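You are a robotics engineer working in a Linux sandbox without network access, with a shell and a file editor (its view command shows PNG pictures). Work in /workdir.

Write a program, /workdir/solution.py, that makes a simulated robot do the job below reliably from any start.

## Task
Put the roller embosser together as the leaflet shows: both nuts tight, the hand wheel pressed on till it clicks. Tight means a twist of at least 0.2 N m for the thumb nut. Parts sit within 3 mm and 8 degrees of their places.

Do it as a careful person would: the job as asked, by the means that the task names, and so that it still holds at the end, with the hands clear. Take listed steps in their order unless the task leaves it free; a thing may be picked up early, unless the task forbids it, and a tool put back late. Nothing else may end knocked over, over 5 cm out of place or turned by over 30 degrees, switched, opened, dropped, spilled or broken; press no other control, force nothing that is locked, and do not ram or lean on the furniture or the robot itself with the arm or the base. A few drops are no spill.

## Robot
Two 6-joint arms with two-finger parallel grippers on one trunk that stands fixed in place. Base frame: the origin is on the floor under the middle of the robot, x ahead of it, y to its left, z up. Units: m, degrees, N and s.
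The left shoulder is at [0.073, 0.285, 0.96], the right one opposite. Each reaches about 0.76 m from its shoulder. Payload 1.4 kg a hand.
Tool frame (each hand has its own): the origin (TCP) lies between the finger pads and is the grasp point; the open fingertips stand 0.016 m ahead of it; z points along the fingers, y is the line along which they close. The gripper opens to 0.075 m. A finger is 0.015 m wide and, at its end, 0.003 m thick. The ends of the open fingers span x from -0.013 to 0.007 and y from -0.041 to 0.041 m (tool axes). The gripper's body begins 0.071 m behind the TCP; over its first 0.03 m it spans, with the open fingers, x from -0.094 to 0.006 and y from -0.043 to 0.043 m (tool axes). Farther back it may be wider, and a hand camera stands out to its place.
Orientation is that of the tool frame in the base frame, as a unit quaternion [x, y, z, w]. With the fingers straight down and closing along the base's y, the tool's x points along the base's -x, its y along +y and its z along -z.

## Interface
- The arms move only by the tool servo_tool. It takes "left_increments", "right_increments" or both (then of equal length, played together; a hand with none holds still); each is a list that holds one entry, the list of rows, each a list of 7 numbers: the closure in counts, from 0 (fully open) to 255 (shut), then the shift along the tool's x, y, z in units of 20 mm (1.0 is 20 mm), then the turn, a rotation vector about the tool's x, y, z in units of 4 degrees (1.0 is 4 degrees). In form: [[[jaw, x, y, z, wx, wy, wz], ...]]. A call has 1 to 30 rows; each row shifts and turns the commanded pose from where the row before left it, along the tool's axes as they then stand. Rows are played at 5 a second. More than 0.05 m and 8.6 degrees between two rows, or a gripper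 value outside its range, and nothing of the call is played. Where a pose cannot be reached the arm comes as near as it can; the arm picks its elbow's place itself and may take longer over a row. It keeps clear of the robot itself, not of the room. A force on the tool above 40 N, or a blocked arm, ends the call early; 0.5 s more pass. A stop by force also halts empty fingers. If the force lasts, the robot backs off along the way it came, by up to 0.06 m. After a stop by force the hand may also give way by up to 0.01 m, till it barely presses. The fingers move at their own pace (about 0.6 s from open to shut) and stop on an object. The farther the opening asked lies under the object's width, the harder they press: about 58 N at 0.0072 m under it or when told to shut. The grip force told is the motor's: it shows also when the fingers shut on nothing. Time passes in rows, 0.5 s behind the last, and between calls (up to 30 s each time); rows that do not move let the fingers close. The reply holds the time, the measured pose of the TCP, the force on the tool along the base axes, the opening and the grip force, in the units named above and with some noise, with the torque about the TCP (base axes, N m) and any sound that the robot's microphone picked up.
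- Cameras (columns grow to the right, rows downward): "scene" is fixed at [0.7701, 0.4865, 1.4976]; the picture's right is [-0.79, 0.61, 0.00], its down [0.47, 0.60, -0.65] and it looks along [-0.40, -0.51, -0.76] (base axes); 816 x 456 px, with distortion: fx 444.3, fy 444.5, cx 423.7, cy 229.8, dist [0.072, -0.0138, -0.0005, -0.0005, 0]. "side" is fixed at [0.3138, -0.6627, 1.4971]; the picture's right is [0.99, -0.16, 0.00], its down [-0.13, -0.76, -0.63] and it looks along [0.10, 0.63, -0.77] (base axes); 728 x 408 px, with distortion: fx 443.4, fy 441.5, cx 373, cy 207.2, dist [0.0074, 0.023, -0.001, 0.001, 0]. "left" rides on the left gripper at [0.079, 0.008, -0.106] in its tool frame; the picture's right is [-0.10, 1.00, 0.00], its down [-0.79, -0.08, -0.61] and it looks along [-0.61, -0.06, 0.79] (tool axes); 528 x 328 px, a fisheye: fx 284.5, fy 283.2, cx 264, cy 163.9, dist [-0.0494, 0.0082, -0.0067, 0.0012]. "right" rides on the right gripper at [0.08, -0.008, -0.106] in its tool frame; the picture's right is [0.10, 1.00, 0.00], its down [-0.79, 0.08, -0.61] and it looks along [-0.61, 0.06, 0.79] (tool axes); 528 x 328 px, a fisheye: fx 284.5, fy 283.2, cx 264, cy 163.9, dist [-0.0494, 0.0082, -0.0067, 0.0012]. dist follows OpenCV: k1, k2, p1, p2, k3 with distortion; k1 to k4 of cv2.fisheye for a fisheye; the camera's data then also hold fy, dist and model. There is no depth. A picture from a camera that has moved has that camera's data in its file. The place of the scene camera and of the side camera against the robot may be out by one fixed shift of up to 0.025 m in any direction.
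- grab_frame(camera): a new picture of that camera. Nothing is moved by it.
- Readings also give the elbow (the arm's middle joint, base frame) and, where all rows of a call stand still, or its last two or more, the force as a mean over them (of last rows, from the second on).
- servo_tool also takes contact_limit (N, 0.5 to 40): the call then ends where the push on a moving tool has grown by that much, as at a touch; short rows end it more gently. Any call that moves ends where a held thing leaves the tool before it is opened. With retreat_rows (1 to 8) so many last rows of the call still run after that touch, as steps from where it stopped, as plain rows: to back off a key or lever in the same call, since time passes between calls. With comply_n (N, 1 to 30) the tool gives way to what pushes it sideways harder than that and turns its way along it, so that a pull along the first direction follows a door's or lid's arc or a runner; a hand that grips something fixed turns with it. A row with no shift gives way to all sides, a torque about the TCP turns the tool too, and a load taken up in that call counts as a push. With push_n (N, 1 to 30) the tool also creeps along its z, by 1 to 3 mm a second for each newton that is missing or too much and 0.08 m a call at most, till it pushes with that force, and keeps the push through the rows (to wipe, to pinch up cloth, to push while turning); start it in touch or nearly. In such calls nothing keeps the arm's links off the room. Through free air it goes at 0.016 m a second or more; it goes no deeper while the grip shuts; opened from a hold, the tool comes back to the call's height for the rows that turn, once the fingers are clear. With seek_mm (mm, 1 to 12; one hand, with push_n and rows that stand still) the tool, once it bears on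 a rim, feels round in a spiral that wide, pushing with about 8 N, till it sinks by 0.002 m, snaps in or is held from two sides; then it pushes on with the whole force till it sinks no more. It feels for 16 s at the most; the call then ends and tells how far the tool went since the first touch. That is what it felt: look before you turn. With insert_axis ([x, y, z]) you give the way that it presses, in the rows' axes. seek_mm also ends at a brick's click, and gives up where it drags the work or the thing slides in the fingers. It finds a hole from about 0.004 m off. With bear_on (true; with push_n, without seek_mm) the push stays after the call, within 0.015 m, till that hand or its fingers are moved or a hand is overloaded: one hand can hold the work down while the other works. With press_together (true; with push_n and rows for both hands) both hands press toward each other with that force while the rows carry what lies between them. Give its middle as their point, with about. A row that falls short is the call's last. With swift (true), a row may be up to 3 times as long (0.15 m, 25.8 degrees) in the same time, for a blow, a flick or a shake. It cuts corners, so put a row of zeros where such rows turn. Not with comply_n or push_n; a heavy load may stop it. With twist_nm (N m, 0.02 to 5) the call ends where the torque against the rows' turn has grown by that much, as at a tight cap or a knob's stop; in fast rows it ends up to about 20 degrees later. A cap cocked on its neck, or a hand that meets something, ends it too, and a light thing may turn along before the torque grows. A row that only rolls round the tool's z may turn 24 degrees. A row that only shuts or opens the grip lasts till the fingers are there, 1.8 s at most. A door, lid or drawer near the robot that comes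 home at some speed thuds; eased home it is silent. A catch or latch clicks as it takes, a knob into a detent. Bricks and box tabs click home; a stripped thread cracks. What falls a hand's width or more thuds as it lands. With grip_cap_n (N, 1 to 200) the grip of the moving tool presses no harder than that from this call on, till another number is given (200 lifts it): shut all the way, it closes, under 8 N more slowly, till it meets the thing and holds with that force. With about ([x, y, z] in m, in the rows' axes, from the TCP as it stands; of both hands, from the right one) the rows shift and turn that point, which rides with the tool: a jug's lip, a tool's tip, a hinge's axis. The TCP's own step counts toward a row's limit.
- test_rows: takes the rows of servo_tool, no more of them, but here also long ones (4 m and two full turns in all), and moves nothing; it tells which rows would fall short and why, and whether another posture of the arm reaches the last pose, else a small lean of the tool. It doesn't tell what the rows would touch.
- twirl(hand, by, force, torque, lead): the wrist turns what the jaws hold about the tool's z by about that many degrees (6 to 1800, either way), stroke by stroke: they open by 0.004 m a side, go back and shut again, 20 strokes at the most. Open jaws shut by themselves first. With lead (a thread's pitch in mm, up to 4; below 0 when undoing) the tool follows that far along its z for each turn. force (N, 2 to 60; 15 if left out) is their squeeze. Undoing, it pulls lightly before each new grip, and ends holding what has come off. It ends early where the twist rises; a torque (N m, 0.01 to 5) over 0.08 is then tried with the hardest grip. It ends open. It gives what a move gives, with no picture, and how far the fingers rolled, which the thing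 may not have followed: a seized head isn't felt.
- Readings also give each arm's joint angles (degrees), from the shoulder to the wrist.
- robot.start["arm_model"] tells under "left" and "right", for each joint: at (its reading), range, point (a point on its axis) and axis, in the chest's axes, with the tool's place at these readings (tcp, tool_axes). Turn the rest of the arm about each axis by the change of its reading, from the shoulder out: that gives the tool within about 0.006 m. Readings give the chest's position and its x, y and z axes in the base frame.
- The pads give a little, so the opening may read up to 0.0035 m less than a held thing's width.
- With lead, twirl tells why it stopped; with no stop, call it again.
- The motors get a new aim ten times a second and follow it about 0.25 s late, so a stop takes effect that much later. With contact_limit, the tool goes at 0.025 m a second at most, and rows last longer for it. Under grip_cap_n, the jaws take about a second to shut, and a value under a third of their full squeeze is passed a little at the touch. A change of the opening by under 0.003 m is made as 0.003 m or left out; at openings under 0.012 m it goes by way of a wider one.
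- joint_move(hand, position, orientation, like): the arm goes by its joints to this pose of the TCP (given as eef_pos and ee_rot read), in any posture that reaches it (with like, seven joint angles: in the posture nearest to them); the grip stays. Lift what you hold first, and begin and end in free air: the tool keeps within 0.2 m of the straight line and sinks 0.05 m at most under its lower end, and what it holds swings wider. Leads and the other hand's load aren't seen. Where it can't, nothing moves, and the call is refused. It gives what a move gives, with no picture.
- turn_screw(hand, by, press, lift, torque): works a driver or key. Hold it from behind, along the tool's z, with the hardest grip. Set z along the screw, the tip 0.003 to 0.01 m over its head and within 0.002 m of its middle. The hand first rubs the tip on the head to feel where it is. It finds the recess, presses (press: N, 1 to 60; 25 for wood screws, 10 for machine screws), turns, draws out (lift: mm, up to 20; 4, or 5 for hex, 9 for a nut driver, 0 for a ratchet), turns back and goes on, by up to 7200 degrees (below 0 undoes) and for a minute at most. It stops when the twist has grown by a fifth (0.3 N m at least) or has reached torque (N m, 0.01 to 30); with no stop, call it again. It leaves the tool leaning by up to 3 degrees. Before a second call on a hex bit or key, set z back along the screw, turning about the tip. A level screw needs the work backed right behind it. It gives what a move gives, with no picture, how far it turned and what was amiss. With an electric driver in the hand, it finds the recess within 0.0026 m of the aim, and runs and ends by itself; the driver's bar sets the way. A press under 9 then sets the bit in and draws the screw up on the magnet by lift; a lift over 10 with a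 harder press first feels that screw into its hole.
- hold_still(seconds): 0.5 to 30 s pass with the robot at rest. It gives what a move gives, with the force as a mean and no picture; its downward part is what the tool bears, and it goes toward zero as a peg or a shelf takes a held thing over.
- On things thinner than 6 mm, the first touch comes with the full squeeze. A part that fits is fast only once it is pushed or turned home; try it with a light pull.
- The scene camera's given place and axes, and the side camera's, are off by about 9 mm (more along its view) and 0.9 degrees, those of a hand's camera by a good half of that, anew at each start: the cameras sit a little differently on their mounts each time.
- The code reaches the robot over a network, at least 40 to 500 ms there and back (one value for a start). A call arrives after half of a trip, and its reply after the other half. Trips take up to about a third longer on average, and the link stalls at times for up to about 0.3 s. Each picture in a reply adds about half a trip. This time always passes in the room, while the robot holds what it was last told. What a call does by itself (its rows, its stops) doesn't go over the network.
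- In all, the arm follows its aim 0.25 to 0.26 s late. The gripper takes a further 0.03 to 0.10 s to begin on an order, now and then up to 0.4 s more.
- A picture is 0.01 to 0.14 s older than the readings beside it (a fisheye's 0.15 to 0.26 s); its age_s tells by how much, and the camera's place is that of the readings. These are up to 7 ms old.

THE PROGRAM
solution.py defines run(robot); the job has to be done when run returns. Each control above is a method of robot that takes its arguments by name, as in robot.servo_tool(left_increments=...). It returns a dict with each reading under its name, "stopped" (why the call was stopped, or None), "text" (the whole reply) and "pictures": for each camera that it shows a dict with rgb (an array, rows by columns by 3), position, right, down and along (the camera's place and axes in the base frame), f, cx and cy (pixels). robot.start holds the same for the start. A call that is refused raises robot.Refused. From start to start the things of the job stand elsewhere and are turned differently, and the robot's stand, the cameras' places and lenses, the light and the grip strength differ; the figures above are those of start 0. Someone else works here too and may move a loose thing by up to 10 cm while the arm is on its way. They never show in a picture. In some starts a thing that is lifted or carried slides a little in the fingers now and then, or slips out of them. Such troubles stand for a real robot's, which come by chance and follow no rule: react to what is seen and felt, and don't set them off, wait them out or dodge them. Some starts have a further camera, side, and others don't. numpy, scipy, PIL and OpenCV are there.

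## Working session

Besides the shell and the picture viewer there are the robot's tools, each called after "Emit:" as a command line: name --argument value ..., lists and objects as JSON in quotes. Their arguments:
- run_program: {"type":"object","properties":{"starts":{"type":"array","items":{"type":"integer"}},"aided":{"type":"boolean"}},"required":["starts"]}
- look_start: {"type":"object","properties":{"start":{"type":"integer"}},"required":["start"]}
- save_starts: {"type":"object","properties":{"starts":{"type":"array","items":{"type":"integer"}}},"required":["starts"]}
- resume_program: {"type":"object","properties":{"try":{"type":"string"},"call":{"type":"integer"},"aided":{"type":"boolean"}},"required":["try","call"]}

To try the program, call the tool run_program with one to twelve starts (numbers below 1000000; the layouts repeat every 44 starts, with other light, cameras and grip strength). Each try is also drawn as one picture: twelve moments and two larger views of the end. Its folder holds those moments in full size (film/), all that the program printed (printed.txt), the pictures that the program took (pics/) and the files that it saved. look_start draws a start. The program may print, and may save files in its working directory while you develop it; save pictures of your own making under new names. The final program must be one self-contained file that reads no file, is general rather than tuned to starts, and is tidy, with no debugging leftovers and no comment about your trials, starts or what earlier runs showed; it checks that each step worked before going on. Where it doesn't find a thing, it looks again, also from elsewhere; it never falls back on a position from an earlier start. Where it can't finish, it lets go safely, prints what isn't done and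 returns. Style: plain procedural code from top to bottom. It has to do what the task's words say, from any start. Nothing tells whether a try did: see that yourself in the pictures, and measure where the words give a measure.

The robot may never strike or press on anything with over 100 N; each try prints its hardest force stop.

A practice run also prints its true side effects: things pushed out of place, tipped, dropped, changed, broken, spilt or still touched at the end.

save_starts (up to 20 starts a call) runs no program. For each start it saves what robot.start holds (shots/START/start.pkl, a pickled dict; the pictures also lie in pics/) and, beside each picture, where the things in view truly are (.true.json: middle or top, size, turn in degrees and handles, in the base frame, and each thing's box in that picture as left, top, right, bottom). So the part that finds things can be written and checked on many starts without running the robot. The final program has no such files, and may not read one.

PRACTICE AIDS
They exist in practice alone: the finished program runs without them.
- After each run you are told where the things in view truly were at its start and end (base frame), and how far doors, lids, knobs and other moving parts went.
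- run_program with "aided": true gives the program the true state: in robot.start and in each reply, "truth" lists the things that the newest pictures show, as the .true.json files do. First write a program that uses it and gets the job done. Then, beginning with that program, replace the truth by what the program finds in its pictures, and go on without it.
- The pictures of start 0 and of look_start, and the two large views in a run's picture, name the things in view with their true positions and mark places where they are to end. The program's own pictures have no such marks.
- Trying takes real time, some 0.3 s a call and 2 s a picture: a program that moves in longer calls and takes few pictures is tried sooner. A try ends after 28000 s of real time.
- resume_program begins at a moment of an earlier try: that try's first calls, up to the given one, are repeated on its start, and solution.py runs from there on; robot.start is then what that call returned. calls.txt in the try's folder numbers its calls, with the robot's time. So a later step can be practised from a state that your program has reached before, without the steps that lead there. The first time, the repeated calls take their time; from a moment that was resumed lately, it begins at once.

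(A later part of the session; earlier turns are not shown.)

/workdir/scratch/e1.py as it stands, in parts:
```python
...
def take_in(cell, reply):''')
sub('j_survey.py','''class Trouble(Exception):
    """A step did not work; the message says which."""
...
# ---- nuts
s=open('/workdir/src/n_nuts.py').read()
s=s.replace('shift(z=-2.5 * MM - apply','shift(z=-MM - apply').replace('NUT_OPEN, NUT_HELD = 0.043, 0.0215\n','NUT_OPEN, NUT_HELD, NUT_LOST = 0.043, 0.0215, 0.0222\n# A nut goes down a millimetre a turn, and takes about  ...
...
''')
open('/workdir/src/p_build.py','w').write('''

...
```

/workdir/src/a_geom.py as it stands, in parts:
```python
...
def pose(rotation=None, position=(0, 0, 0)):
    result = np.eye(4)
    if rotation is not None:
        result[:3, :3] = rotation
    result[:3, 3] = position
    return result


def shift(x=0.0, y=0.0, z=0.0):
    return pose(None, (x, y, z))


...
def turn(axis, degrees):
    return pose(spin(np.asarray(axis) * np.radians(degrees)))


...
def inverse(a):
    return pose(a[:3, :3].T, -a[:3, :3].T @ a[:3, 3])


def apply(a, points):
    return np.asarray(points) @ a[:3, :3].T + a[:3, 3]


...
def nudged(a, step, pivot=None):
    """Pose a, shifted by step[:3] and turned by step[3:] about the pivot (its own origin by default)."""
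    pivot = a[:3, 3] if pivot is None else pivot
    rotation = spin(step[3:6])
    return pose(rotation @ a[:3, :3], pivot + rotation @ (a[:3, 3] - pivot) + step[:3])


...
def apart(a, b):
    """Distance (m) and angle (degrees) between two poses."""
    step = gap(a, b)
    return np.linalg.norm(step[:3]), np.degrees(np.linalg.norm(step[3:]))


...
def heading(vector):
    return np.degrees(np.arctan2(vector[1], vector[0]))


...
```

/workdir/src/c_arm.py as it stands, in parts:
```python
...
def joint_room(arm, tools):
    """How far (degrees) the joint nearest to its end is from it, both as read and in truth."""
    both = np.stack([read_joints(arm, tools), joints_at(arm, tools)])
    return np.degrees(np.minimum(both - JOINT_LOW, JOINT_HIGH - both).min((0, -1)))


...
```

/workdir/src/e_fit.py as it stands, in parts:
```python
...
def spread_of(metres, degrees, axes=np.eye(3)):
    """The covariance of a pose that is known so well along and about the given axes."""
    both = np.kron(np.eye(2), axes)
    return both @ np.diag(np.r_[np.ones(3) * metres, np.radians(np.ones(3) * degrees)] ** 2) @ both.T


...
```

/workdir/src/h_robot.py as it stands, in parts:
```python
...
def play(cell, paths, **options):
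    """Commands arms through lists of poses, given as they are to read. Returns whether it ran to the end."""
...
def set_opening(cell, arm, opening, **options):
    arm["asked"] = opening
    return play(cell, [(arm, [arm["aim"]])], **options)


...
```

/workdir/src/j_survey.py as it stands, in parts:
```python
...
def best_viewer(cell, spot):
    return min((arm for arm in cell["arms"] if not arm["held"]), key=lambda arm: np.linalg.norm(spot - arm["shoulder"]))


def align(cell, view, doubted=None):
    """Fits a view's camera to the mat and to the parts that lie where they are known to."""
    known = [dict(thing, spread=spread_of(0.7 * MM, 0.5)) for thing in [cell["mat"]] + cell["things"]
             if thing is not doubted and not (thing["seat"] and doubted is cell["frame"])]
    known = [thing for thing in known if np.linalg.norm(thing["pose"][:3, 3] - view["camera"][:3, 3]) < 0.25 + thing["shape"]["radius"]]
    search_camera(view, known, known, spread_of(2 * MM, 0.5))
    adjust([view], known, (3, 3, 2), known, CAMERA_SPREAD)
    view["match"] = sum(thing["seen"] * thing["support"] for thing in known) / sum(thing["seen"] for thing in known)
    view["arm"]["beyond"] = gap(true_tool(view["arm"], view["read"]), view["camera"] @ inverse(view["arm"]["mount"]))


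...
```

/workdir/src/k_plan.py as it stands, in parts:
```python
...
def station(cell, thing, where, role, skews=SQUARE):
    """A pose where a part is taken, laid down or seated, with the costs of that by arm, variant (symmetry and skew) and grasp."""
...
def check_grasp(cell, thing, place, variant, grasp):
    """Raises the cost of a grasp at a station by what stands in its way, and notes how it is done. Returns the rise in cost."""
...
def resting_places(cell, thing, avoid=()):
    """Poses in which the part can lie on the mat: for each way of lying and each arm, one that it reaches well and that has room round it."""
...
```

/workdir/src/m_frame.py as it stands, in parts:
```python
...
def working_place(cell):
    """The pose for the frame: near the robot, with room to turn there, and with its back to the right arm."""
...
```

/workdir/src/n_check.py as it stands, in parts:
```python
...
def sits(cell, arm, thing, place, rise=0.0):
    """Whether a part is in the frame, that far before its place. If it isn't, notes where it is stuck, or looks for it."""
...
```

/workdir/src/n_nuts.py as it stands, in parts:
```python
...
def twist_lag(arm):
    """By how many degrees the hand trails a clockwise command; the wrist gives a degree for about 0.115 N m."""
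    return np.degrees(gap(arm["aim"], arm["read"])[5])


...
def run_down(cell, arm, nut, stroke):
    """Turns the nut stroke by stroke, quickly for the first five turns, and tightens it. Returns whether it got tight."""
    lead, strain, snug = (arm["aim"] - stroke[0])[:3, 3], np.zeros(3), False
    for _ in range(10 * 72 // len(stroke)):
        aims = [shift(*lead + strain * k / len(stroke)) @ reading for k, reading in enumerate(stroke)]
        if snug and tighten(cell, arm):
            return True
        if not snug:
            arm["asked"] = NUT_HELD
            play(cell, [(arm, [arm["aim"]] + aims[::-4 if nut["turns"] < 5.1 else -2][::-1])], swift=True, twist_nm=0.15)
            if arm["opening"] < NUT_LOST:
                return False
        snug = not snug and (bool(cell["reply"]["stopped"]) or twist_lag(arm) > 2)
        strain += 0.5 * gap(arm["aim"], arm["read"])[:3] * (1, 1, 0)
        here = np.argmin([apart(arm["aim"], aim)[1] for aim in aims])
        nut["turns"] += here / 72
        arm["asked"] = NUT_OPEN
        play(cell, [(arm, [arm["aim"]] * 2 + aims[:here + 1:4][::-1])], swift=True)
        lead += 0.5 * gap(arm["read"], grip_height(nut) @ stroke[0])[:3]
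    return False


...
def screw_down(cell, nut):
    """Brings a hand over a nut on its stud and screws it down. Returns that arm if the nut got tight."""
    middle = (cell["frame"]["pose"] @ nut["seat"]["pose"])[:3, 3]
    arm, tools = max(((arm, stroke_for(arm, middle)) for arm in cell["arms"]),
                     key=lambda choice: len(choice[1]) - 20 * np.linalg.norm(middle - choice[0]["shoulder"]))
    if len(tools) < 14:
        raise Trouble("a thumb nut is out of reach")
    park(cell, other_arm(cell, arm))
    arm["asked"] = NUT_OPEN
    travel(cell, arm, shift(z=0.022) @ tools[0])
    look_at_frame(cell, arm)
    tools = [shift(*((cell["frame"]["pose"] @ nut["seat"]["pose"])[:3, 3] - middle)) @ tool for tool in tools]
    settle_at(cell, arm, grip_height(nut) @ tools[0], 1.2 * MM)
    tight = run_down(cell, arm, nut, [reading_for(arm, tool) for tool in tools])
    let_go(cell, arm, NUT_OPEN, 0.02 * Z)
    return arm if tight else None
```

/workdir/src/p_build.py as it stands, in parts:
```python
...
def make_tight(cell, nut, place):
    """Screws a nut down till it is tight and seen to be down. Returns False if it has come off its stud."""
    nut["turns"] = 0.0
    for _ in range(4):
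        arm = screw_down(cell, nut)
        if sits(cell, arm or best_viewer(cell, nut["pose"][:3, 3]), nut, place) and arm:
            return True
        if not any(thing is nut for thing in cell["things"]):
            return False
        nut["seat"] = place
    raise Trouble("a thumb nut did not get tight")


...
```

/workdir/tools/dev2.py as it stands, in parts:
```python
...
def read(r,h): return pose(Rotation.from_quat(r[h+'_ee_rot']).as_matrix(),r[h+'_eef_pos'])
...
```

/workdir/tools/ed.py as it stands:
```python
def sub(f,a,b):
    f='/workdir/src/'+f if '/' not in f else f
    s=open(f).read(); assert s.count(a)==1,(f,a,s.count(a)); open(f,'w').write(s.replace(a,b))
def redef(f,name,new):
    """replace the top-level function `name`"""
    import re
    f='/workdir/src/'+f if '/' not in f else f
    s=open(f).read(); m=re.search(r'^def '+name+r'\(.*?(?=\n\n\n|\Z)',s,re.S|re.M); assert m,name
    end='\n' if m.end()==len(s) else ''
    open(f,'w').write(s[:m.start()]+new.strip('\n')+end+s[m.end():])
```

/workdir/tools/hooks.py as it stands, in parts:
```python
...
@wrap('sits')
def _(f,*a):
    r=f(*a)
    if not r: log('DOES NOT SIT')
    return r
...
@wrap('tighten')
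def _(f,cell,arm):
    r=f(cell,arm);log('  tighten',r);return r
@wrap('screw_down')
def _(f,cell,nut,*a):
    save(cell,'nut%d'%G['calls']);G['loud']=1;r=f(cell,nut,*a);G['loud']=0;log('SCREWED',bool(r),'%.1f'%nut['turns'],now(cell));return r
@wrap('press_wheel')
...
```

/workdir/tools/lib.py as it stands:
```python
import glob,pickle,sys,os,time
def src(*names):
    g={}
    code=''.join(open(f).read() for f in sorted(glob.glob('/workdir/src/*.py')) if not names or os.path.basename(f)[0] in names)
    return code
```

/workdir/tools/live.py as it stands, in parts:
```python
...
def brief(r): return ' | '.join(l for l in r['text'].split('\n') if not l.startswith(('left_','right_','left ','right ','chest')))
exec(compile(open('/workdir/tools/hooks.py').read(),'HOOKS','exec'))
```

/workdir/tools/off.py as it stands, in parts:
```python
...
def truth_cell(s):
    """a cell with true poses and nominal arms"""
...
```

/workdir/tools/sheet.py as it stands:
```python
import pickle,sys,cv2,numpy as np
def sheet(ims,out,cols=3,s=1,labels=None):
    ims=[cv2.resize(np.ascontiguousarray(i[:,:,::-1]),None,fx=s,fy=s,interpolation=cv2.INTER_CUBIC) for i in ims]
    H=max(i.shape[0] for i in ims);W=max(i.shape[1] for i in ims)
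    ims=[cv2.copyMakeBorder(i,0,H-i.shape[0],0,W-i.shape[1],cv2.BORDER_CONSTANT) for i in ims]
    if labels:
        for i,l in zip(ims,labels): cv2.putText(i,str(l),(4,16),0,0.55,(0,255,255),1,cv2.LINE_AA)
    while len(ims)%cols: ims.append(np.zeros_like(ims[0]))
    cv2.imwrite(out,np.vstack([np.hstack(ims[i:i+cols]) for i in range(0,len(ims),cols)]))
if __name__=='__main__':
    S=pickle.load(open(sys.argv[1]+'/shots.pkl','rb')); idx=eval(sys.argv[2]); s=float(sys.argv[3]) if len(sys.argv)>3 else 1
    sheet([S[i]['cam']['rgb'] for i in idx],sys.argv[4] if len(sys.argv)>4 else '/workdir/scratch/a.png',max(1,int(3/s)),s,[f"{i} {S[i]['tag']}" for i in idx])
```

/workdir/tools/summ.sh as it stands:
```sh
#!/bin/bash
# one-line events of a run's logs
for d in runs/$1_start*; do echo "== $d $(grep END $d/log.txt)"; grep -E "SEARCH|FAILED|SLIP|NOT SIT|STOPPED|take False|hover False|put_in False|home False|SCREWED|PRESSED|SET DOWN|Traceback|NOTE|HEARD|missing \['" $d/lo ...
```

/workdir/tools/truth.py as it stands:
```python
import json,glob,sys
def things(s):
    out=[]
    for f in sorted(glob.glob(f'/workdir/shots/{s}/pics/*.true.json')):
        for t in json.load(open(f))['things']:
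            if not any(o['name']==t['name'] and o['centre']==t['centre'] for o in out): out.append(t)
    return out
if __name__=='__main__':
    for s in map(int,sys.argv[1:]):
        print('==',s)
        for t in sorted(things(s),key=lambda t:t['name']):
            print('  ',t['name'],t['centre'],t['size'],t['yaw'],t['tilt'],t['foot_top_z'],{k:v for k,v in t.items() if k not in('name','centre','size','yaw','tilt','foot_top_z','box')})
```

View /workdir/scratch/v.jpg

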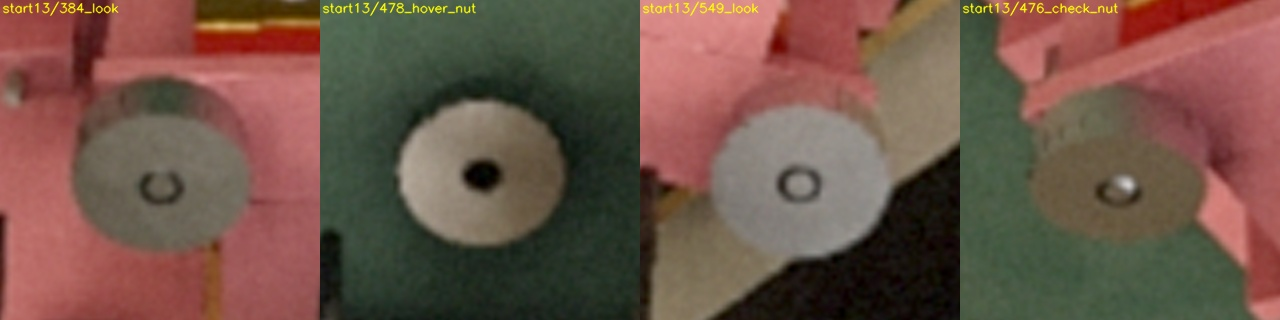

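View /workdir/runs/034_start13/film.png

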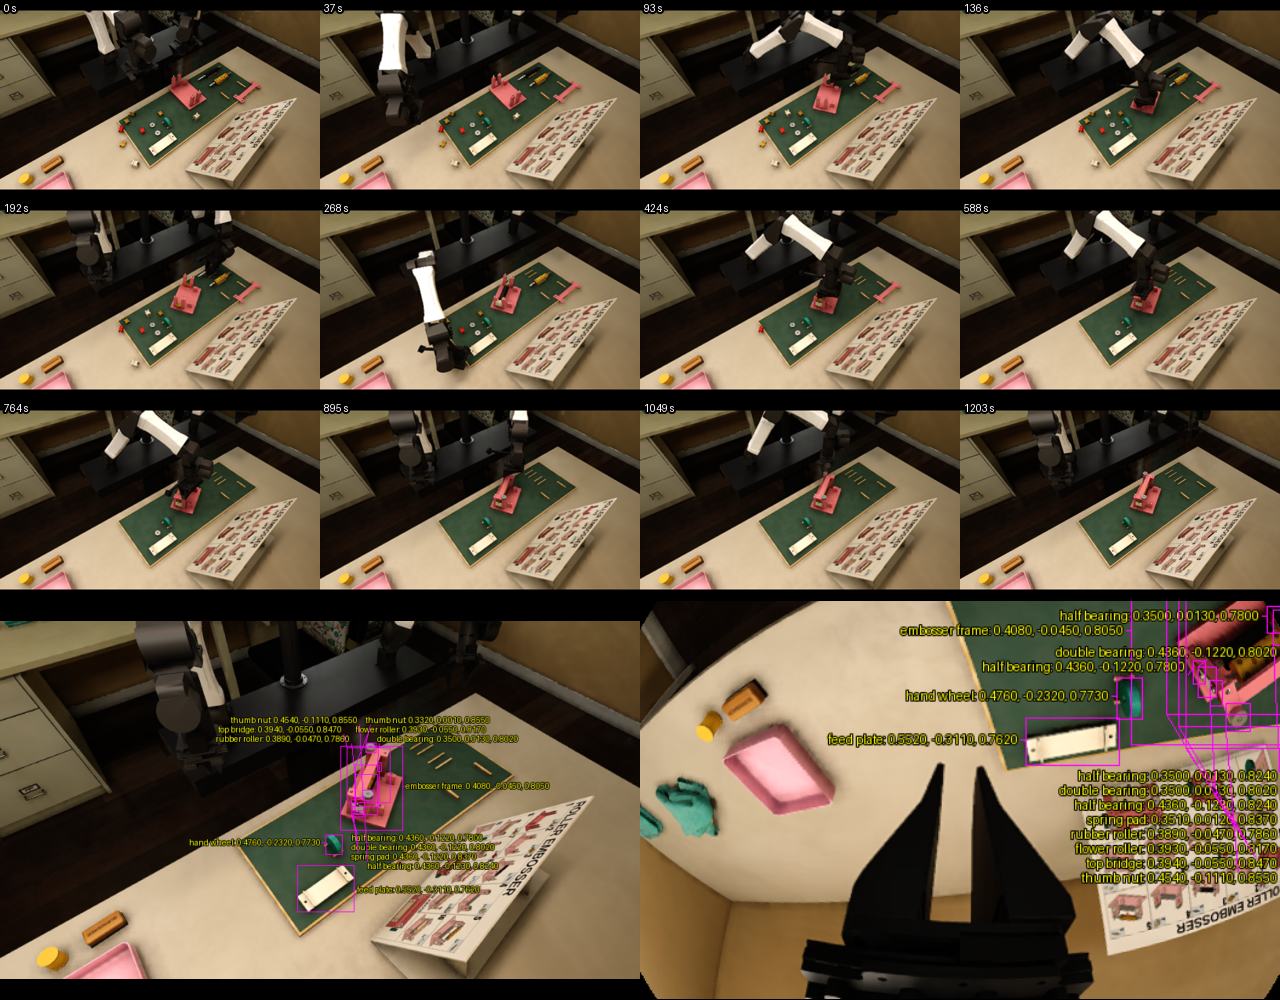

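View /workdir/runs/034_start13/pics/705_left.png

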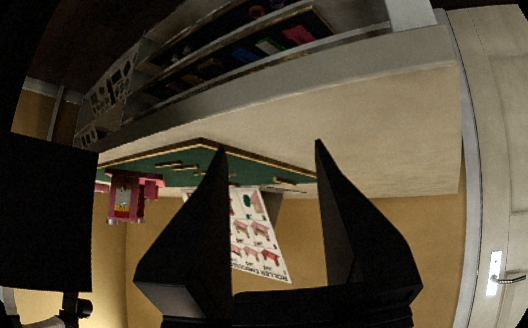

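```bash
cd /workdir; sed -n 80,265p src/g_detect.py; tail -3 runs/034_start13/calls.txt | cut -c1-200; cat runs/034_start13/pics/705_left.json | tr -d ' \n' | cut -c1-300
```

```text
    near = np.flatnonzero(np.linalg.norm(np.cross(rays, camera[:3, 3]), axis=1) < radius + 2 * MM)
    view["open"].flat[near[blocked(pieces, camera[:3, 3] + rays[near], camera[:3, 3], 1.5 * MM)]] = 0


def evidence(view, kind):
    """For each pixel, from -1 (surely not the colour of this kind of part) to 1 (surely so)."""
    own = bell(view["features"].astype(np.float32), *COLOURS[kind])
    return cv2.morphologyEx((own - view["ground"] - 1) / (own + view["ground"] + 1), cv2.MORPH_OPEN, np.ones((3, 3)))


def openness(view, pixels):
    return sample(view["open"], pixels / 2 - 0.25) * in_picture(view, pixels)


def from_above(cell, views, images, height):
    """What the images show on the grid, at a height over the ground, and how well each place is seen."""
    points = apply(cell["mat"]["pose"], GRID.reshape(-1, 3))
    points[:, 2] = ground_height(cell, points) + height
    total, weights = 0, 1e-9
    for view, image in zip(views, images):
        local = apply(inverse(view["camera"]), points)
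        pixels = project(view["lens"], local)
        weight = openness(view, pixels) * (0.3 / np.linalg.norm(local, axis=1)) ** 5
        total, weights = total + weight * sample(image, pixels), weights + weight
    return ((total - 0.02) / (weights + 0.02)).reshape(GRID.shape[:2]).astype(np.float32), weights.reshape(GRID.shape[:2])


def orientations(kind):
    step = 15 if SHAPES[kind]["radius"] < 0.04 else 4
    return [turn(Z, yaw) @ lie for lie, period in LIES[kind] for yaw in range(0, period, step)]


def likely_places(cell, views, images, kind, count):
    """Places where a patch has the part's colour and outline from above, each with the orientations that suit it."""
    shape, turns = SHAPES[kind], orientations(kind)
    above = from_above(cell, views, images, {"double": 20, "wheel": 24, "rubber": 18, "flower": 18}.get(kind, 10) * MM)[0]
    if kind not in ("frame", "bridge"):
        length = 19 if shape["radius"] < 0.04 else 45
        above -= np.maximum(*[cv2.morphologyEx(above, cv2.MORPH_OPEN, np.ones(size)) for size in ((1, length), (length, 1))]) + 1
    half, scores = int(shape["radius"] / (4 * MM)) + 3, []
    skin = shape["skin"][np.abs(shape["skin"][:, 0]) < (0.05 if kind in ROLLERS else 1)]
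    for where in turns:
        inside = np.zeros((2 * half + 1, 2 * half + 1), np.float32)
        inside[tuple((half + apply(where, skin)[:, :2] / (4 * MM)).round().astype(int).T)] = 1
        around = cv2.dilate(inside, np.ones((5, 5))) - inside
        scores.append(cv2.filter2D(above, -1, inside / inside.sum() - 0.4 * around / around.sum()).astype(np.float16))
    scores = np.array(scores)
    best, places = scores.max(0).astype(float), []
    best[(GRID[..., 0] > 0.172) & (GRID[..., 1] > -0.36) & (GRID[..., 1] < 0.12 + 0.12 * (shape["radius"] < 0.04))] = -9
    while len(places) < count and best.max() > -0.45:
        row, column = np.unravel_index(best.argmax(), best.shape)
        local = scores[:, row, column]
        suited = local > local.max() - (0.16 if shape["radius"] > 0.04 else 9)
        turned = pose(cell["mat"]["pose"][:3, :3])
        places.append((apply(cell["mat"]["pose"], GRID[row, column]), [turned @ where for where, keep in zip(turns, suited) if keep]))
        best[np.linalg.norm(GRID - GRID[row, column], axis=2) < max(0.022, 0.4 * shape["radius"])] = -9
    return places


def best_views(views, place, count):
    """The numbers of the views that show a place best."""
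    marks = []
    for view in views:
        local = apply(inverse(view["camera"]), place + 0.015 * np.array([X + Z, Z - X, Y + Z, Z - Y, Z]))
        marks.append(openness(view, project(view["lens"], local)).mean() ** 2 / np.linalg.norm(local[-1]) ** 2)
    return [k for k in np.argsort(marks)[::-1][:count] if marks[k] > 0.2 * max(marks)]


def rate_pose(view, field, image, kind, where, moves):
    """How well edges and colour bear out a part at this pose plus each of the moves, and how much of it is in view."""
    shape, in_camera = SHAPES[kind], inverse(view["camera"]) @ where
    eye, moves = inverse(in_camera)[:3, 3], moves @ view["camera"][:3, :3]
    edges = drawn_edges(view, in_camera, *outline(shape, eye), shape["step"])
    if edges["length"].sum() < 30:
        return np.zeros(len(moves)), np.zeros(len(moves)), 0.0
    edges = thinned(edges, 48 if shape["radius"] < 0.04 else 120)
    weights = openness(view, edges["pixels"]) / len(edges["pixels"])
    lines = agreement(field, edges["pixels"] + np.einsum("nij,mj->mni", edges["drift"], moves), edges["normals"]) @ weights
    facing = (shape["normals"] * unit(eye - shape["skin"])).sum(1).clip(0)
    if kind in ROLLERS:
        facing *= np.abs(shape["skin"][:, 0]) < 0.049
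    chosen = np.searchsorted(np.cumsum(facing), spaced(0, facing.sum(), facing.sum() / 40))
    pixels, slope = project(view["lens"], apply(in_camera, shape["skin"][chosen]), True)
    colour = sample(image, pixels + np.einsum("nij,mj->mni", slope, moves)) @ openness(view, pixels) / len(pixels)
    return lines, colour, weights.sum()


def leaning(cell, kind, place, turns):
    """The orientations, and those that the part takes where it hangs over the edge of the mat."""
    beyond = beyond_mat(cell, place)
    if abs(beyond.max()) > 0.024 or SHAPES[kind]["radius"] > 0.04:
        return turns
    outward = cell["mat"]["pose"][:3, beyond.argmax()]
    axis = np.cross(Z, outward * np.sign(outward @ (place - cell["mat"]["pose"][:3, 3])))
    return turns + [turn(axis, tilt) @ where for tilt in (20, 31, 43) for where in turns if abs(where[2, 1]) < 0.5]


def settle(cell, views, thing, others, reaches=(3, 3, 2)):
    """Fits a part that lies on the ground; a part that comes out nearly level is fitted again as level."""
    kind = thing["kind"]
    raised, tilted = kind in ("bridge", "feed"), kind == "bridge" or np.abs(thing["pose"][2, :3]).max() < np.cos(np.radians(1))
    for _ in range(2):
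        thing["spread"] = spread_of((4 * MM, 4 * MM, (5 if raised else 0.8) * MM), (6, 6, 8) if tilted else (0.3, 0.3, 8))
        adjust(views, [thing], reaches, others)
        axis = np.abs(thing["pose"][2, :3]).argmax()
        up = thing["pose"][:3, axis] * np.sign(thing["pose"][2, axis])
        if kind != "bridge" and angle_between(up, Z) < 7:
            thing["pose"], tilted = nudged(thing["pose"], np.r_[0, 0, 0, np.cross(up, Z)]), False
        if _ == 0 and not raised:
            thing["pose"] = resting(cell, kind, thing["pose"])


def merit(thing):
    """The length of a fitted thing's edges that is borne out, less what chance would give."""
    return thing["seen"] * (thing["support"] - 0.24)


def bareness(views, points):
    """How much the views show of bare ground where these points are and just beside them."""
    total = 0.0
    for view in views:
        pixels = project(view["lens"], apply(inverse(view["camera"]), points))
        bare = cv2.erode(view["ground"] / (view["ground"] + 20), np.ones((3, 3)))
        total += (sample(bare, pixels) - 0.5) @ openness(view, pixels)
    return total


def with_groove(view, found, before):
    """The pose of a half bearing, turned over if need be: the wall of its groove shows dark red, its back doesn't."""
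    eye = unit((inverse(found) @ view["camera"])[:3, 3])
    if abs(eye[0]) > 0.7:
        return found
    if abs(eye[2]) < 0.5 or abs(eye[1]) < 0.25 * abs(eye[2]):
        return found if found[:3, 2] @ before[:3, 2] > 0 else found @ turn(X, 180)
    facing = found if eye[2] > 0 else found @ turn(X, 180)
    top = np.array([[(x, y, 7) for x in range(-7, 8, 2)] for y in np.r_[-8.3, 8.3, -4.2:4.3:1.2]]) * MM
    pixels = project(view["lens"], apply(inverse(view["camera"]) @ facing, top.reshape(-1, 3))).reshape(len(top), -1, 2)
    logs = np.log(sample(cv2.GaussianBlur(view["rgb"], (0, 0), 0.5).astype(np.float32), pixels) + 6)
    redness = np.median(logs[..., 0] - logs[..., 1], axis=1)
    return facing if (redness[2:-1] + redness[3:]).max() - redness[:2].sum() > 0.36 else facing @ turn(X, 180)


def fit_at(cell, views, images, kind, place, turns, others, reach=0.008):
    """The part near a place that suits the views best, with its mark, or None."""
    chosen = best_views(views, place, 3)
    if not chosen:
        return None
    views, images = [views[k] for k in chosen], [images[k] for k in chosen]
    nearness = min(np.linalg.norm(view["camera"][:3, 3] - place) for view in views)
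    fields = [line_field(view, 1.6 if nearness > 0.22 else 2.2) for view in views]
    colour_weight = 0.08 if kind == "double" else 0.25
    heights = {"bridge": (0, 4, 8, 12), "feed": (0, 8)}.get(kind, (0,))
    moves = np.stack(np.meshgrid(*[np.arange(-reach, reach + 1e-6, 2 * MM)] * 2, np.array(heights) * MM), -1).reshape(-1, 3)

    def rate(where, steps):
        lines, colour, seen = zip(*[rate_pose(*shown, kind, where, steps) for shown in zip(views, fields, images)])
        return sum(lines) / (sum(seen) + 0.1), sum(colour) / (sum(seen) + 0.1)

    guesses, fitted = [], []
    for where in leaning(cell, kind, place, turns):
        where = resting(cell, kind, shift(*place) @ where)
        lines, colour = rate(where, moves)
        marks = lines + colour_weight * colour
        guesses.append((marks.max(), shift(*moves[marks.argmax()]) @ where))
    for _, where in sorted(guesses, key=lambda guess: -guess[0])[:5]:
        thing = make_thing(kind, where, spread_of((3 * MM, 3 * MM, 4 * MM), (9, 5, 2)))
        if kind in ROLLERS + ("bridge",):
            thing["spread"] = spread_of((3 * MM, 3 * MM, 4 * MM), (10, 5, 2) if kind == "bridge" else (0.1, 0.3, 2), where[:3, :3])
            search_thing(views, thing, others)
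        settle(cell, views, thing, others)
        thing["colour"] = rate(thing["pose"], np.zeros((1, 3)))[1][0]
        fitted.append(thing)
    best = max(fitted, key=lambda thing: merit(thing) / fitted[0]["seen"] + colour_weight * thing["colour"])
    if kind == "half":
        over = make_thing(kind, best["pose"] @ turn(X, 180))
        settle(cell, views, over, others)
        best = dict(max(best, over, key=merit), colour=best["colour"])
    if kind == "rubber" and bareness(views, apply(best["pose"], STUB)) > bareness(views, apply(best["pose"], -STUB)):
        best["pose"] = best["pose"] @ turn(Z, 180)
        settle(cell, views, best, others)
    return best


def overlap(a, b):
    """Whether two parts would be in each other's place."""
    return (distance_to(b["shape"]["pieces"], apply(inverse(b["pose"]) @ a["pose"], a["shape"]["skin"])) < 0).mean() > 0.04
646 1195.7 s grab_frame
647 1201.9 s servo_tool
648 1202.4 s grab_frame
{"position":[0.1227,0.571,0.823],"right":[0.6165,0.7872,-0.0198],"down":[0.1492,-0.092,0.9845],"along":[0.7731,-0.6099,-0.1742],"f":284.5,"cx":264.0,"cy":163.9,"fy":283.2,"dist":[-0.0494,0.0082,-0.0067,0.0012],"model":"fisheye","age_s":0.245}
```

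```bash
cd /workdir; export OMP_NUM_THREADS=1 OPENBLAS_NUM_THREADS=1; python3 - <<'E'
import sys; sys.path[:0]=['tools']
from ed import *
sub('j_survey.py','''    known = [dict(thing, spread=spread_of(0.7 * MM, 0.5)) for thing in [cell["mat"]] + cell["things"]
             if thing is not doubted and not (thing["seat"] and doubted is cell["frame"])]
    known = [thing for thing in known if np.linalg.norm(thing["pose"][:3, 3] - view["camera"][:3, 3]) < 0.25 + thing["shape"]["radius"]]
''','''    known = [thing for thing in cell["things"] if thing is not doubted and not (thing["seat"] and doubted is cell["frame"])
             and np.linalg.norm(thing["pose"][:3, 3] - view["camera"][:3, 3]) < 0.25 + thing["shape"]["radius"]]
    known = [dict(thing, spread=spread_of(0.7 * MM, 0.5)) for thing in [cell["mat"]] + known]
''')
redef('n_nuts.py','tighten','''
def tighten(cell, arm, most):
    """Turns the nut on with the hardest grip till it takes about 0.4 N m, by so many degrees at most. Returns whether it did."""
    set_opening(cell, arm, 0.0)
    start = arm["read"]
    for _ in range(20):
        aim = nudged(arm["aim"], np.r_[np.zeros(5), np.radians(twist_lag(arm) - 7)], apply(arm["aim"], 0.012 * Z))
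        if apart(start, aim)[1] > most or not play(cell, [(arm, [aim] * 2)]) or arm["opening"] < 0.018:
            return False
        if twist_lag(arm) > 3.3 and cell["reply"][arm["hand"] + "_wrist_torque"][2] > 0.38:
            return True
    return False
''')
sub('n_nuts.py','if snug and tighten(cell, arm):','if snug and tighten(cell, arm, min(5 * len(stroke), 85)):')
sub('n_nuts.py','''"""Brings a hand over a nut on its stud and screws it down. Returns that arm if the nut got tight."""''','''"""Brings a hand over a nut on its stud and screws it down. Returns the arm, and whether the nut got tight."""''')
sub('n_nuts.py','return arm if tight else None','return arm, tight')
sub('p_build.py','''        arm = screw_down(cell, nut)
        if sits(cell, arm or best_viewer(cell, nut["pose"][:3, 3]), nut, place) and arm:''','''        arm, tight = screw_down(cell, nut)
        if sits(cell, arm, nut, place) and tight:''')
H='/workdir/tools/hooks.py'
sub(H,"log('SCREWED',bool(r),","log('SCREWED',r[1],")
sub(H,"""def _(f,cell,arm):
    r=f(cell,arm);log('  tighten',r);return r""","""def _(f,*a):
    r=f(*a);log('  tighten',r);return r""")
E
sed -i 's/grep -v "twist/grep -v "torque grew\\|twist/' tools/summ.sh
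for s in 13 17 23 43; do grep -v '   r[0-9]' runs/034_start$s/log.txt | grep "SEAT\|  fit \|CHECK\|enter \|home\|swung" | cut -c1-110 | awk '/SEAT/{printf "\n%s %s %s:",$4,$5,$NF} /enter/{printf " e%s>%s",$3,$5} /swung/{printf " sw"} /home/{printf " h%s",$NF} /CHECK/{gsub(/[a-zA-Z()\[\]]/,"");printf " T{%s}",$0} /fit /{printf " %s",$4}' | sed 's/T{[0-9]* */T{/g; s/  */ /g' ; done | cut -c1-170
```

```text
0 lower t=103: e71.0>65.7 h4.02] T{0.4, 0.4, 0. , 0} 0.29 0.16
1 lower t=142: e71.0>67.6 h5.22] T{-0.1, 1. , 0. , 0} 0.33 0.23
2 rubber t=176: e5.0>2.6 h-0.12] T{8.9, 0.5, 0. , 90} 0.38 0.26
3 double t=220: e57.0>51.7 h0.39] T{-1. , 0.1, 0. , 0} 0.49 0.22
4 double t=259: e57.0>48.1 h1.71] T{0.8, 0.4, 0. , 0} 0.49 0.23
5 flower t=296: e5.0>2.6 h0.95] T{0.3, 0. , 0. , 90} 0.55 0.23
6 upper t=338: e27.0>23.7 h2.63] T{-1. , 0.1, 0. , 180} 0.43 0.23
7 upper t=375: e27.0>22.2 h1.12] T{-0.1, 1. , 0. , 180} 0.51 0.19
8 spring t=408: e13.0>10.1 h] T{-0.1, -0.4, 0. , 0} 0.30 0.25
9 spring t=438: e13.0>7.8 h2.26] T{-0.6, 0.1, 0. , 0} 0.32 0.15
10 top t=477: e16.4>12.9 h0.27] T{-1.1, -0.3, 0. , 0} 0.77 0.37
11 thumb t=512: e10.4>7.3 h7.35] T{-0.3, -0.5, 6. , 0} 0.40 0.09 T{0.2, 0.3, 0. , 0} 0.32 0.10 T{0.2, 0.3, 0. , 0} 0.31 0.11 T{0.2, 0.3, 0. , 0} 0.42 0.11 T{0.2, 0.3, 0. 
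12 thumb t=849: e10.4>7.1 h7.06] T{0.1, 1. , 6. , 0} 0.58 0.10 T{-0.4, 0.2, 0. , 0} 0.58 0.16 T{-0.7, 1.6, 0. , 0} 0.08 0.10 T{-0.7, 1.6, 0. , 0} 0.08 0.08 T{-0.7, 1.6, 0
0 lower t=76: e71.0>68.1 h4.49] T{0.6, -0.1, 0. , 0} 0.35 0.12
1 lower t=104: e71.0>65.2 h7.57] T{0.3, -0.4, 0. , 0} 0.34 0.17
2 rubber t=134: e5.0>2.1 h1.32] T{10.3, -0.4, 0. , 90} 0.44 0.26
3 double t=168: e57.0>52.6 h-0.13] T{0.1, -1. , 0. , 0} 0.50 0.20
4 double t=202: e57.0>53.9 h1.45] T{0.3, -0.4, 0. , 0} 0.56 0.25
5 flower t=235: e5.0>2.7 h0.13] T{1.7, -1. , 0. , 90} 0.52 0.27
6 upper t=267: e27.0>21.1 h1.74] T{-0.8, -0.5, 0. , 180} 0.43 0.25
7 upper t=298: e27.0>24.1 h3.01] T{0.3, -0.4, 0. , 180} 0.39 0.20
8 spring t=328: e13.0>9.5 h0.79] T{-0.8, -0.5, 0. , 0} 0.40 0.21
9 spring t=354: e13.0>10.3 h1.75] T{0.3, -0.4, 0. , 0} 0.35 0.17
10 top t=389: e16.4>12.0 h0.71] T{-0.5, -0.9, 0. , 0} 0.75 0.36
11 thumb t=420: e10.4>7.3 h] T{0.3, -1.1, 6. , 0} 0.56 0.10 T{-0.1, 0.3, 0. , 0} 0.40 0.22
12 thumb t=557: e10.4>12.7 e12.7>10.0 h8.27] T{0.1, -0.3, 6. , 0} 0.64 0.09 T{1. , -0.8, 0. , 0} 0.55 0.17
13 feed t=724: e8.5>5.6 sw h] T{-0.5, -1.3, -0.5, 0} 0.55 0.50
14 hand t=757: e14.0>11.3 h0.59] T{0.5, -0.9, -1. , 90} 0.50 0.16
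0 lower t=76: e71.0>66.0 h11.64] T{-0.6, 0.7, 0. , 0} 0.54 0.15
1 lower t=118: e71.0>63.8 h14.21] T{-0.3, -1.3, 0. , 0} 0.35 0.18
2 rubber t=154: e5.0>1.5 h1.45] T{9. , -0.6, 0. , 90} 0.53 0.23
3 double t=188: e57.0>54.8 h1.95] T{-1.2, -0.1, 0. , 0} 0.45 0.21
4 double t=227: e57.0>54.8 h2.13] T{-0.1, 0.9, 0. , 0} 0.54 0.20
5 flower t=276: e5.0>2.5 h-0.62] T{-0.2, 0.5, 0. , 90} 0.53 0.27
6 upper t=308: e27.0>23.8 h3.46] T{0.5, -0.4, 0. , 180} 0.36 0.17
7 upper t=343: e27.0>22.4 h3.64] T{-0.1, 0.9, 0. , 180} 0.51 0.24
8 spring t=378: e13.0>10.8 h0.42] T{-0.9, -0.7, 0. , 0} 0.26 0.13
9 spring t=405: e13.0>2.8 h0.33] T{-0.1, 0.9, 0. , 0} 0.43 0.18
10 top t=441: e16.4>13.1 h0.21] T{-0.2, 0.5, 0. , 0} 0.72 0.32
11 thumb t=468: e10.4>7.9 h7.88] T{-0.1, -0.5, 6. , 0} 0.39 0.08 T{-0.1, -0.5, 0. , 0} 0.61 0.27
12 thumb t=613: e10.4>7.1 h7.11] T{0. , 0.2, 6. , 0} 0.60 0.09 T{0. , 0.2, 0. , 0} 0.46 0.19
13 feed t=755: e8.5>4.4 sw h-1.4] T{0.1, -0.2, -0.5, 0} 0.60 0.47
14 hand t=789: e14.0>9.9 h2.98] T{1.2, 1.2, -1. , 90} 0.33 0.09
0 lower t=58: e71.0>69.0 h] T{-0.8, -0.5, 0. , 0} 0.37 0.17
1 lower t=84: e71.0>65.5 h8.15] T{-0.1, 1. , 0. , 0} 0.40 0.22
2 rubber t=110: e5.0>2.2 h1.32] T{9.4, 0.2, 0. , 90} 0.53 0.25
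3 double t=141: e57.0>50.5 h0.14] T{0.1, -1. , 0. , 0} 0.42 0.21
4 double t=173: e57.0>51.7 h0.18] T{0.8, 0.5, 0. , 0} 0.52 0.22
5 flower t=198: e5.0>2.1 h0.39] T{0.5, 0.9, 0. , 90} 0.54 0.24
6 upper t=230: e27.0>23.1 h] T{-0.3, 0.4, 0. , 180} 0.47 0.32
7 upper t=256: e27.0>23.2 h3.22] T{-0.1, 1. , 0. , 180} 0.54 0.21
8 spring t=280: e13.0>10.2 h-0.53] T{-0.3, 0.4, 0. , 0} 0.28 0.14
9 spring t=300: e13.0>7.2 h0.57] T{-0.1, 1. , 0. , 0} 0.37 0.13
10 top t=327: e16.4>11.9 h0.79] T{0., 0., 0., 0} 0.74 0.35
11 thumb t=357: e10.4>6.8 h6.78] T{0.8, -0.2, 6. , 0} 0.70 0.13 T{-0.1, 0.3, 0. , 0} 0.46 0.23
12 thumb t=493: e10.4>7.5 h7.54] T{-0.2, 1.1, 6. , 0} 0.65 0.09 T{0.6, 0.6, 0. , 0} 0.67 0.13
13 feed t=622: e8.5>7.9 e8.5>6.5 sw h-1.94] T{-0. , -0.5, -0.5, 0} 0.63 0.50
14 hand t=666: e14.0>8.1 h] T{1.5, 0.8, -1. , 90} 0.36 0.16
```

```bash
cd /workdir; export OMP_NUM_THREADS=1 OPENBLAS_NUM_THREADS=1; cat > scratch/p4.py <<'E'
import sys; sys.path[:0]=['/workdir/tools']
from off import *
for s in (3,28,0,9,39,12,1,10,31,35):
    c=truth_cell(s);t=[t for t in c['things'] if t['kind']=='bridge'][0];T=[u for u in truth_of(s) if u['name']=='top bridge'][0]
    c['things']=[t,c['frame']]
    st=station(c,t,t['pose'],'take',ASKEW);fin=np.isfinite(st['costs'][0]);v,g=np.nonzero(fin);ok=[]
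    for a,b in sorted(zip(v,g),key=lambda k:st['costs'][0][k])[:300]:
        if np.isfinite(check_grasp(c,t,st,a,b)): ok.append((round(float(st['costs'][0,a,b])),int(b),int(st['sizes'][a])))
    print(s,T['centre'],T['yaw'],T['tilt'],T['foot_top_z'],'onmat',(apply(inverse(c['mat']['pose']),t['pose'][:3,3])*1000).round(),'r %.3f'%np.linalg.norm((t['pose'][:3,3]-c['arms'][0]['shoulder'])[:2]),'head %.0f'%heading(t['pose'][:3,3]-c['arms'][0]['shoulder']),fin.sum(),len(ok),sorted(ok)[:4])
a=c['arms'][0]
for tilt in range(0,71,10):
    print(tilt,max(r for r in np.arange(.3,.8,.002) if joint_room(a,shift(a['shoulder'][0]+r,.285,.765)@turn(Y,-tilt)@pose(DOWN))>0).round(3),end='; ')
E
python3 scratch/p4.py
```

```text
3 [0.682, 0.285, 0.752] -72.0 0 [0.749, 0.755] onmat [132. 333.   3.] r 0.622 head -1 305 141 [(30, 1024, 0), (30, 1025, 0), (30, 1026, 0), (30, 1027, 0)]
28 [0.694, 0.196, 0.753] 84.0 11 [0.742, 0.764] onmat [144. 246.   4.] r 0.642 head -9 29 17 [(30, 882, 0), (41, 1139, 12), (42, 1140, 12), (43, 1140, 12)]
0 [0.637, 0.224, 0.752] 78.0 0 [0.749, 0.755] onmat [137. 224.   3.] r 0.582 head -8 108 79 [(30, 1024, 0), (30, 1025, 0), (30, 1026, 0), (30, 1027, 0)]
9 [0.647, 0.207, 0.752] -84.0 0 [0.749, 0.755] onmat [132. 195.   3.] r 0.594 head -9 41 15 [(33, 997, 0), (35, 996, 0), (36, 995, 0), (38, 999, 0)]
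39 [0.672, 0.385, 0.752] 1.0 0 [0.749, 0.755] onmat [122. 285.   3.] r 0.618 head 8 2 2 [(64, 981, 26), (76, 915, 26)]
12 [0.647, 0.291, 0.758] -128.0 4 [0.749, 0.766] onmat [ 93. 222.   9.] r 0.587 head -1 1875 184 [(17, 2, 0), (17, 842, 0), (18, 3, 0), (18, 843, 0)]
1 [0.645, 0.407, 0.757] 36.0 8 [0.743, 0.771] onmat [104. 347.   8.] r 0.595 head 10 2246 230 [(7, 268, 0), (7, 269, 0), (7, 270, 0), (7, 271, 0)]
10 [0.696, 0.396, 0.751] -178.0 5 [0.74, 0.762] onmat [164. 280.   2.] r 0.643 head 9 534 128 [(11, 107, 0), (11, 795, 0), (13, 0, 0), (13, 1, 0)]
31 [0.649, 0.309, 0.752] 16.0 0 [0.749, 0.755] onmat [114. 284.   3.] r 0.589 head 1 154 87 [(13, 112, 0), (13, 113, 0), (13, 114, 0), (13, 784, 0)]
35 [0.647, 0.204, 0.752] -87.0 0 [0.749, 0.755] onmat [144. 139.   3.] r 0.595 head -9 129 55 [(26, 1039, 0), (26, 1040, 0), (27, 1041, 0), (28, 1036, 0)]
0 0.478; 10 0.52; 20 0.562; 30 0.604; 40 0.644; 50 0.68; 60 0.708; 70 0.73; 
```

View /workdir/shots/28/pics/000_scene.png

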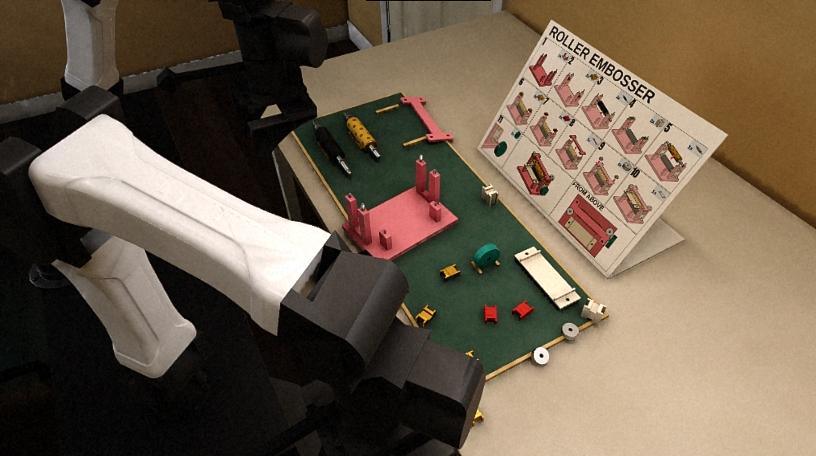

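```bash
cd /workdir; export OMP_NUM_THREADS=1 OPENBLAS_NUM_THREADS=1; cat > scratch/p5.py <<'E'
import sys; sys.path[:0]=['/workdir/tools']
from off import *
for s in map(int,sys.argv[1:]):
    c=truth_cell(s);F=c['frame'];F['pose']=working_place(c)
    for S in SEATS[:10]:
        t=[t for t in c['things'] if t['kind']==S['kind'] and not t['seat']][0];t['pose']=F['pose']@S['pose'];t['seat']=S
    t=[t for t in c['things'] if t['kind']=='bridge'][0]
    goal=station(c,t,F['pose']@SEATS[10]['pose'],'seat');st=station(c,t,t['pose'],'take',ASKEW)
    print(s,'goal',goal['best'].min(1),'start',st['best'].min(1))
    for P in resting_places(c,t):
        a,b=station(c,t,P,'lay'),station(c,t,P,'take')
        tot=(st['best']+a['best']);arm,g=np.unravel_index(tot.argmin(),tot.shape);v=a['costs'][arm,:,g].argmin()
        print((P[:2,3]*1000).round(),'%4.0f'%heading(P[:3,0]),'lay %.0f'%tot.min(),np.isfinite(tot.min()) and check_grasp(c,t,a,v,g),np.isfinite(tot.min()) and round(1000*a['checked'][v,g]['rise'],1),'on',(b['best']+goal['best']).min(1))
E
python3 scratch/p5.py 3 28
```

```text
3 goal [4.66 4.43] start [26.27   inf]
[478. 296.]    0 lay 51 0.3499999999999897 0.5 on [inf inf]
[ 490. -352.]    0 lay inf False False on [ inf 9.02]
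[454. 296.]   20 lay 52 0.3499999999999897 0.5 on [inf inf]
[ 502. -364.]   20 lay inf False False on [inf 9.6]
[562. 140.]   40 lay 54 inf 5.8 on [inf inf]
[ 466. -364.]   40 lay inf False False on [  inf 10.17]
[562. 128.]   60 lay 53 inf 5.8 on [inf inf]
[ 454. -340.]   60 lay inf False False on [  inf 10.64]
[586. 164.]   80 lay 52 inf 5.8 on [inf inf]
[ 466. -328.]   80 lay inf False False on [  inf 11.16]
[562.  56.]  100 lay 54 inf 5.8 on [inf inf]
[ 490. -316.]  100 lay inf False False on [inf 11.]
[514.  56.]  120 lay 52 0.3499999999999897 0.5 on [inf inf]
[ 526. -316.]  120 lay inf False False on [  inf 10.44]
[490.  68.]  140 lay 52 0.3499999999999897 0.5 on [inf inf]
[ 526. -376.]  140 lay inf False False on [ inf 9.67]
[490.  92.]  160 lay 51 0.3499999999999897 0.5 on [  inf 27.81]
[ 490. -376.]  160 lay inf False False on [inf 9.1]
28 goal [4.65 4.42] start [29.39   inf]
[478. 294.]    0 lay inf False False on [inf inf]
[ 490. -330.]    0 lay inf False False on [ inf 8.93]
[454. 294.]   20 lay 68 0 0 on [inf inf]
[ 502. -366.]   20 lay inf False False on [inf 9.6]
[562. 138.]   40 lay 65 inf 6.4 on [inf inf]
[ 466. -366.]   40 lay inf False False on [  inf 10.17]
[562. 126.]   60 lay 63 inf 6.3 on [inf inf]
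[ 454. -354.]   60 lay inf False False on [  inf 10.69]
[586. 162.]   80 lay 64 inf 5.4 on [inf inf]
[ 442. -330.]   80 lay inf False False on [  inf 11.16]
[562.  54.]  100 lay 66 3.067289314660843 4.4 on [inf inf]
[ 442. -342.]  100 lay inf False False on [  inf 10.85]
[514.  54.]  120 lay 68 3.067289314660843 4.4 on [inf inf]
[ 466. -330.]  120 lay inf False False on [  inf 10.35]
[490.  66.]  140 lay 69 inf 36.7 on [inf inf]
[ 478. -318.]  140 lay inf False False on [ inf 9.84]
[490.  90.]  160 lay 71 inf 6.4 on [  inf 26.35]
[ 490. -306.]  160 lay inf False False on [ inf 9.34]
```

```bash
cd /workdir; export OMP_NUM_THREADS=1 OPENBLAS_NUM_THREADS=1; cat > scratch/p6.py <<'E'
exec(open('scratch/p5.py').read().split("    for P in resting")[0])
g=c['grasps']['bridge'];P=resting_places(c,t)[0];b=station(c,t,P,'take')
def desc(k): T=g['poses'][k];return (round(np.degrees(np.arctan2(T[0,2],-T[2,2]))),round(T[0,0]),round(1000*T[0,3]),round(1000*apply(T,(0,0,.016))[2],1))
print(P[:3,3],c['mat']['pose'][2,3])
print('goal L',sorted({desc(k)[:2] for k in np.flatnonzero(np.isfinite(goal['best'][0]))}))
print('take L',sorted({desc(k)[:2] for k in np.flatnonzero(np.isfinite(b['best'][0]))}))
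E
python3 scratch/p6.py 3
```

```text
3 goal [4.66 4.43] start [26.27   inf]
[0.48 0.3  0.75] 0.749
goal L [(-50, 1), (-40, 1), (-30, 1), (-20, 1), (-10, 1), (10, -1), (20, -1), (30, -1), (40, -1), (50, -1)]
take L [(-20, -1), (-10, -1), (0, -1), (0, 0), (0, 1), (10, 1), (20, 1)]
```

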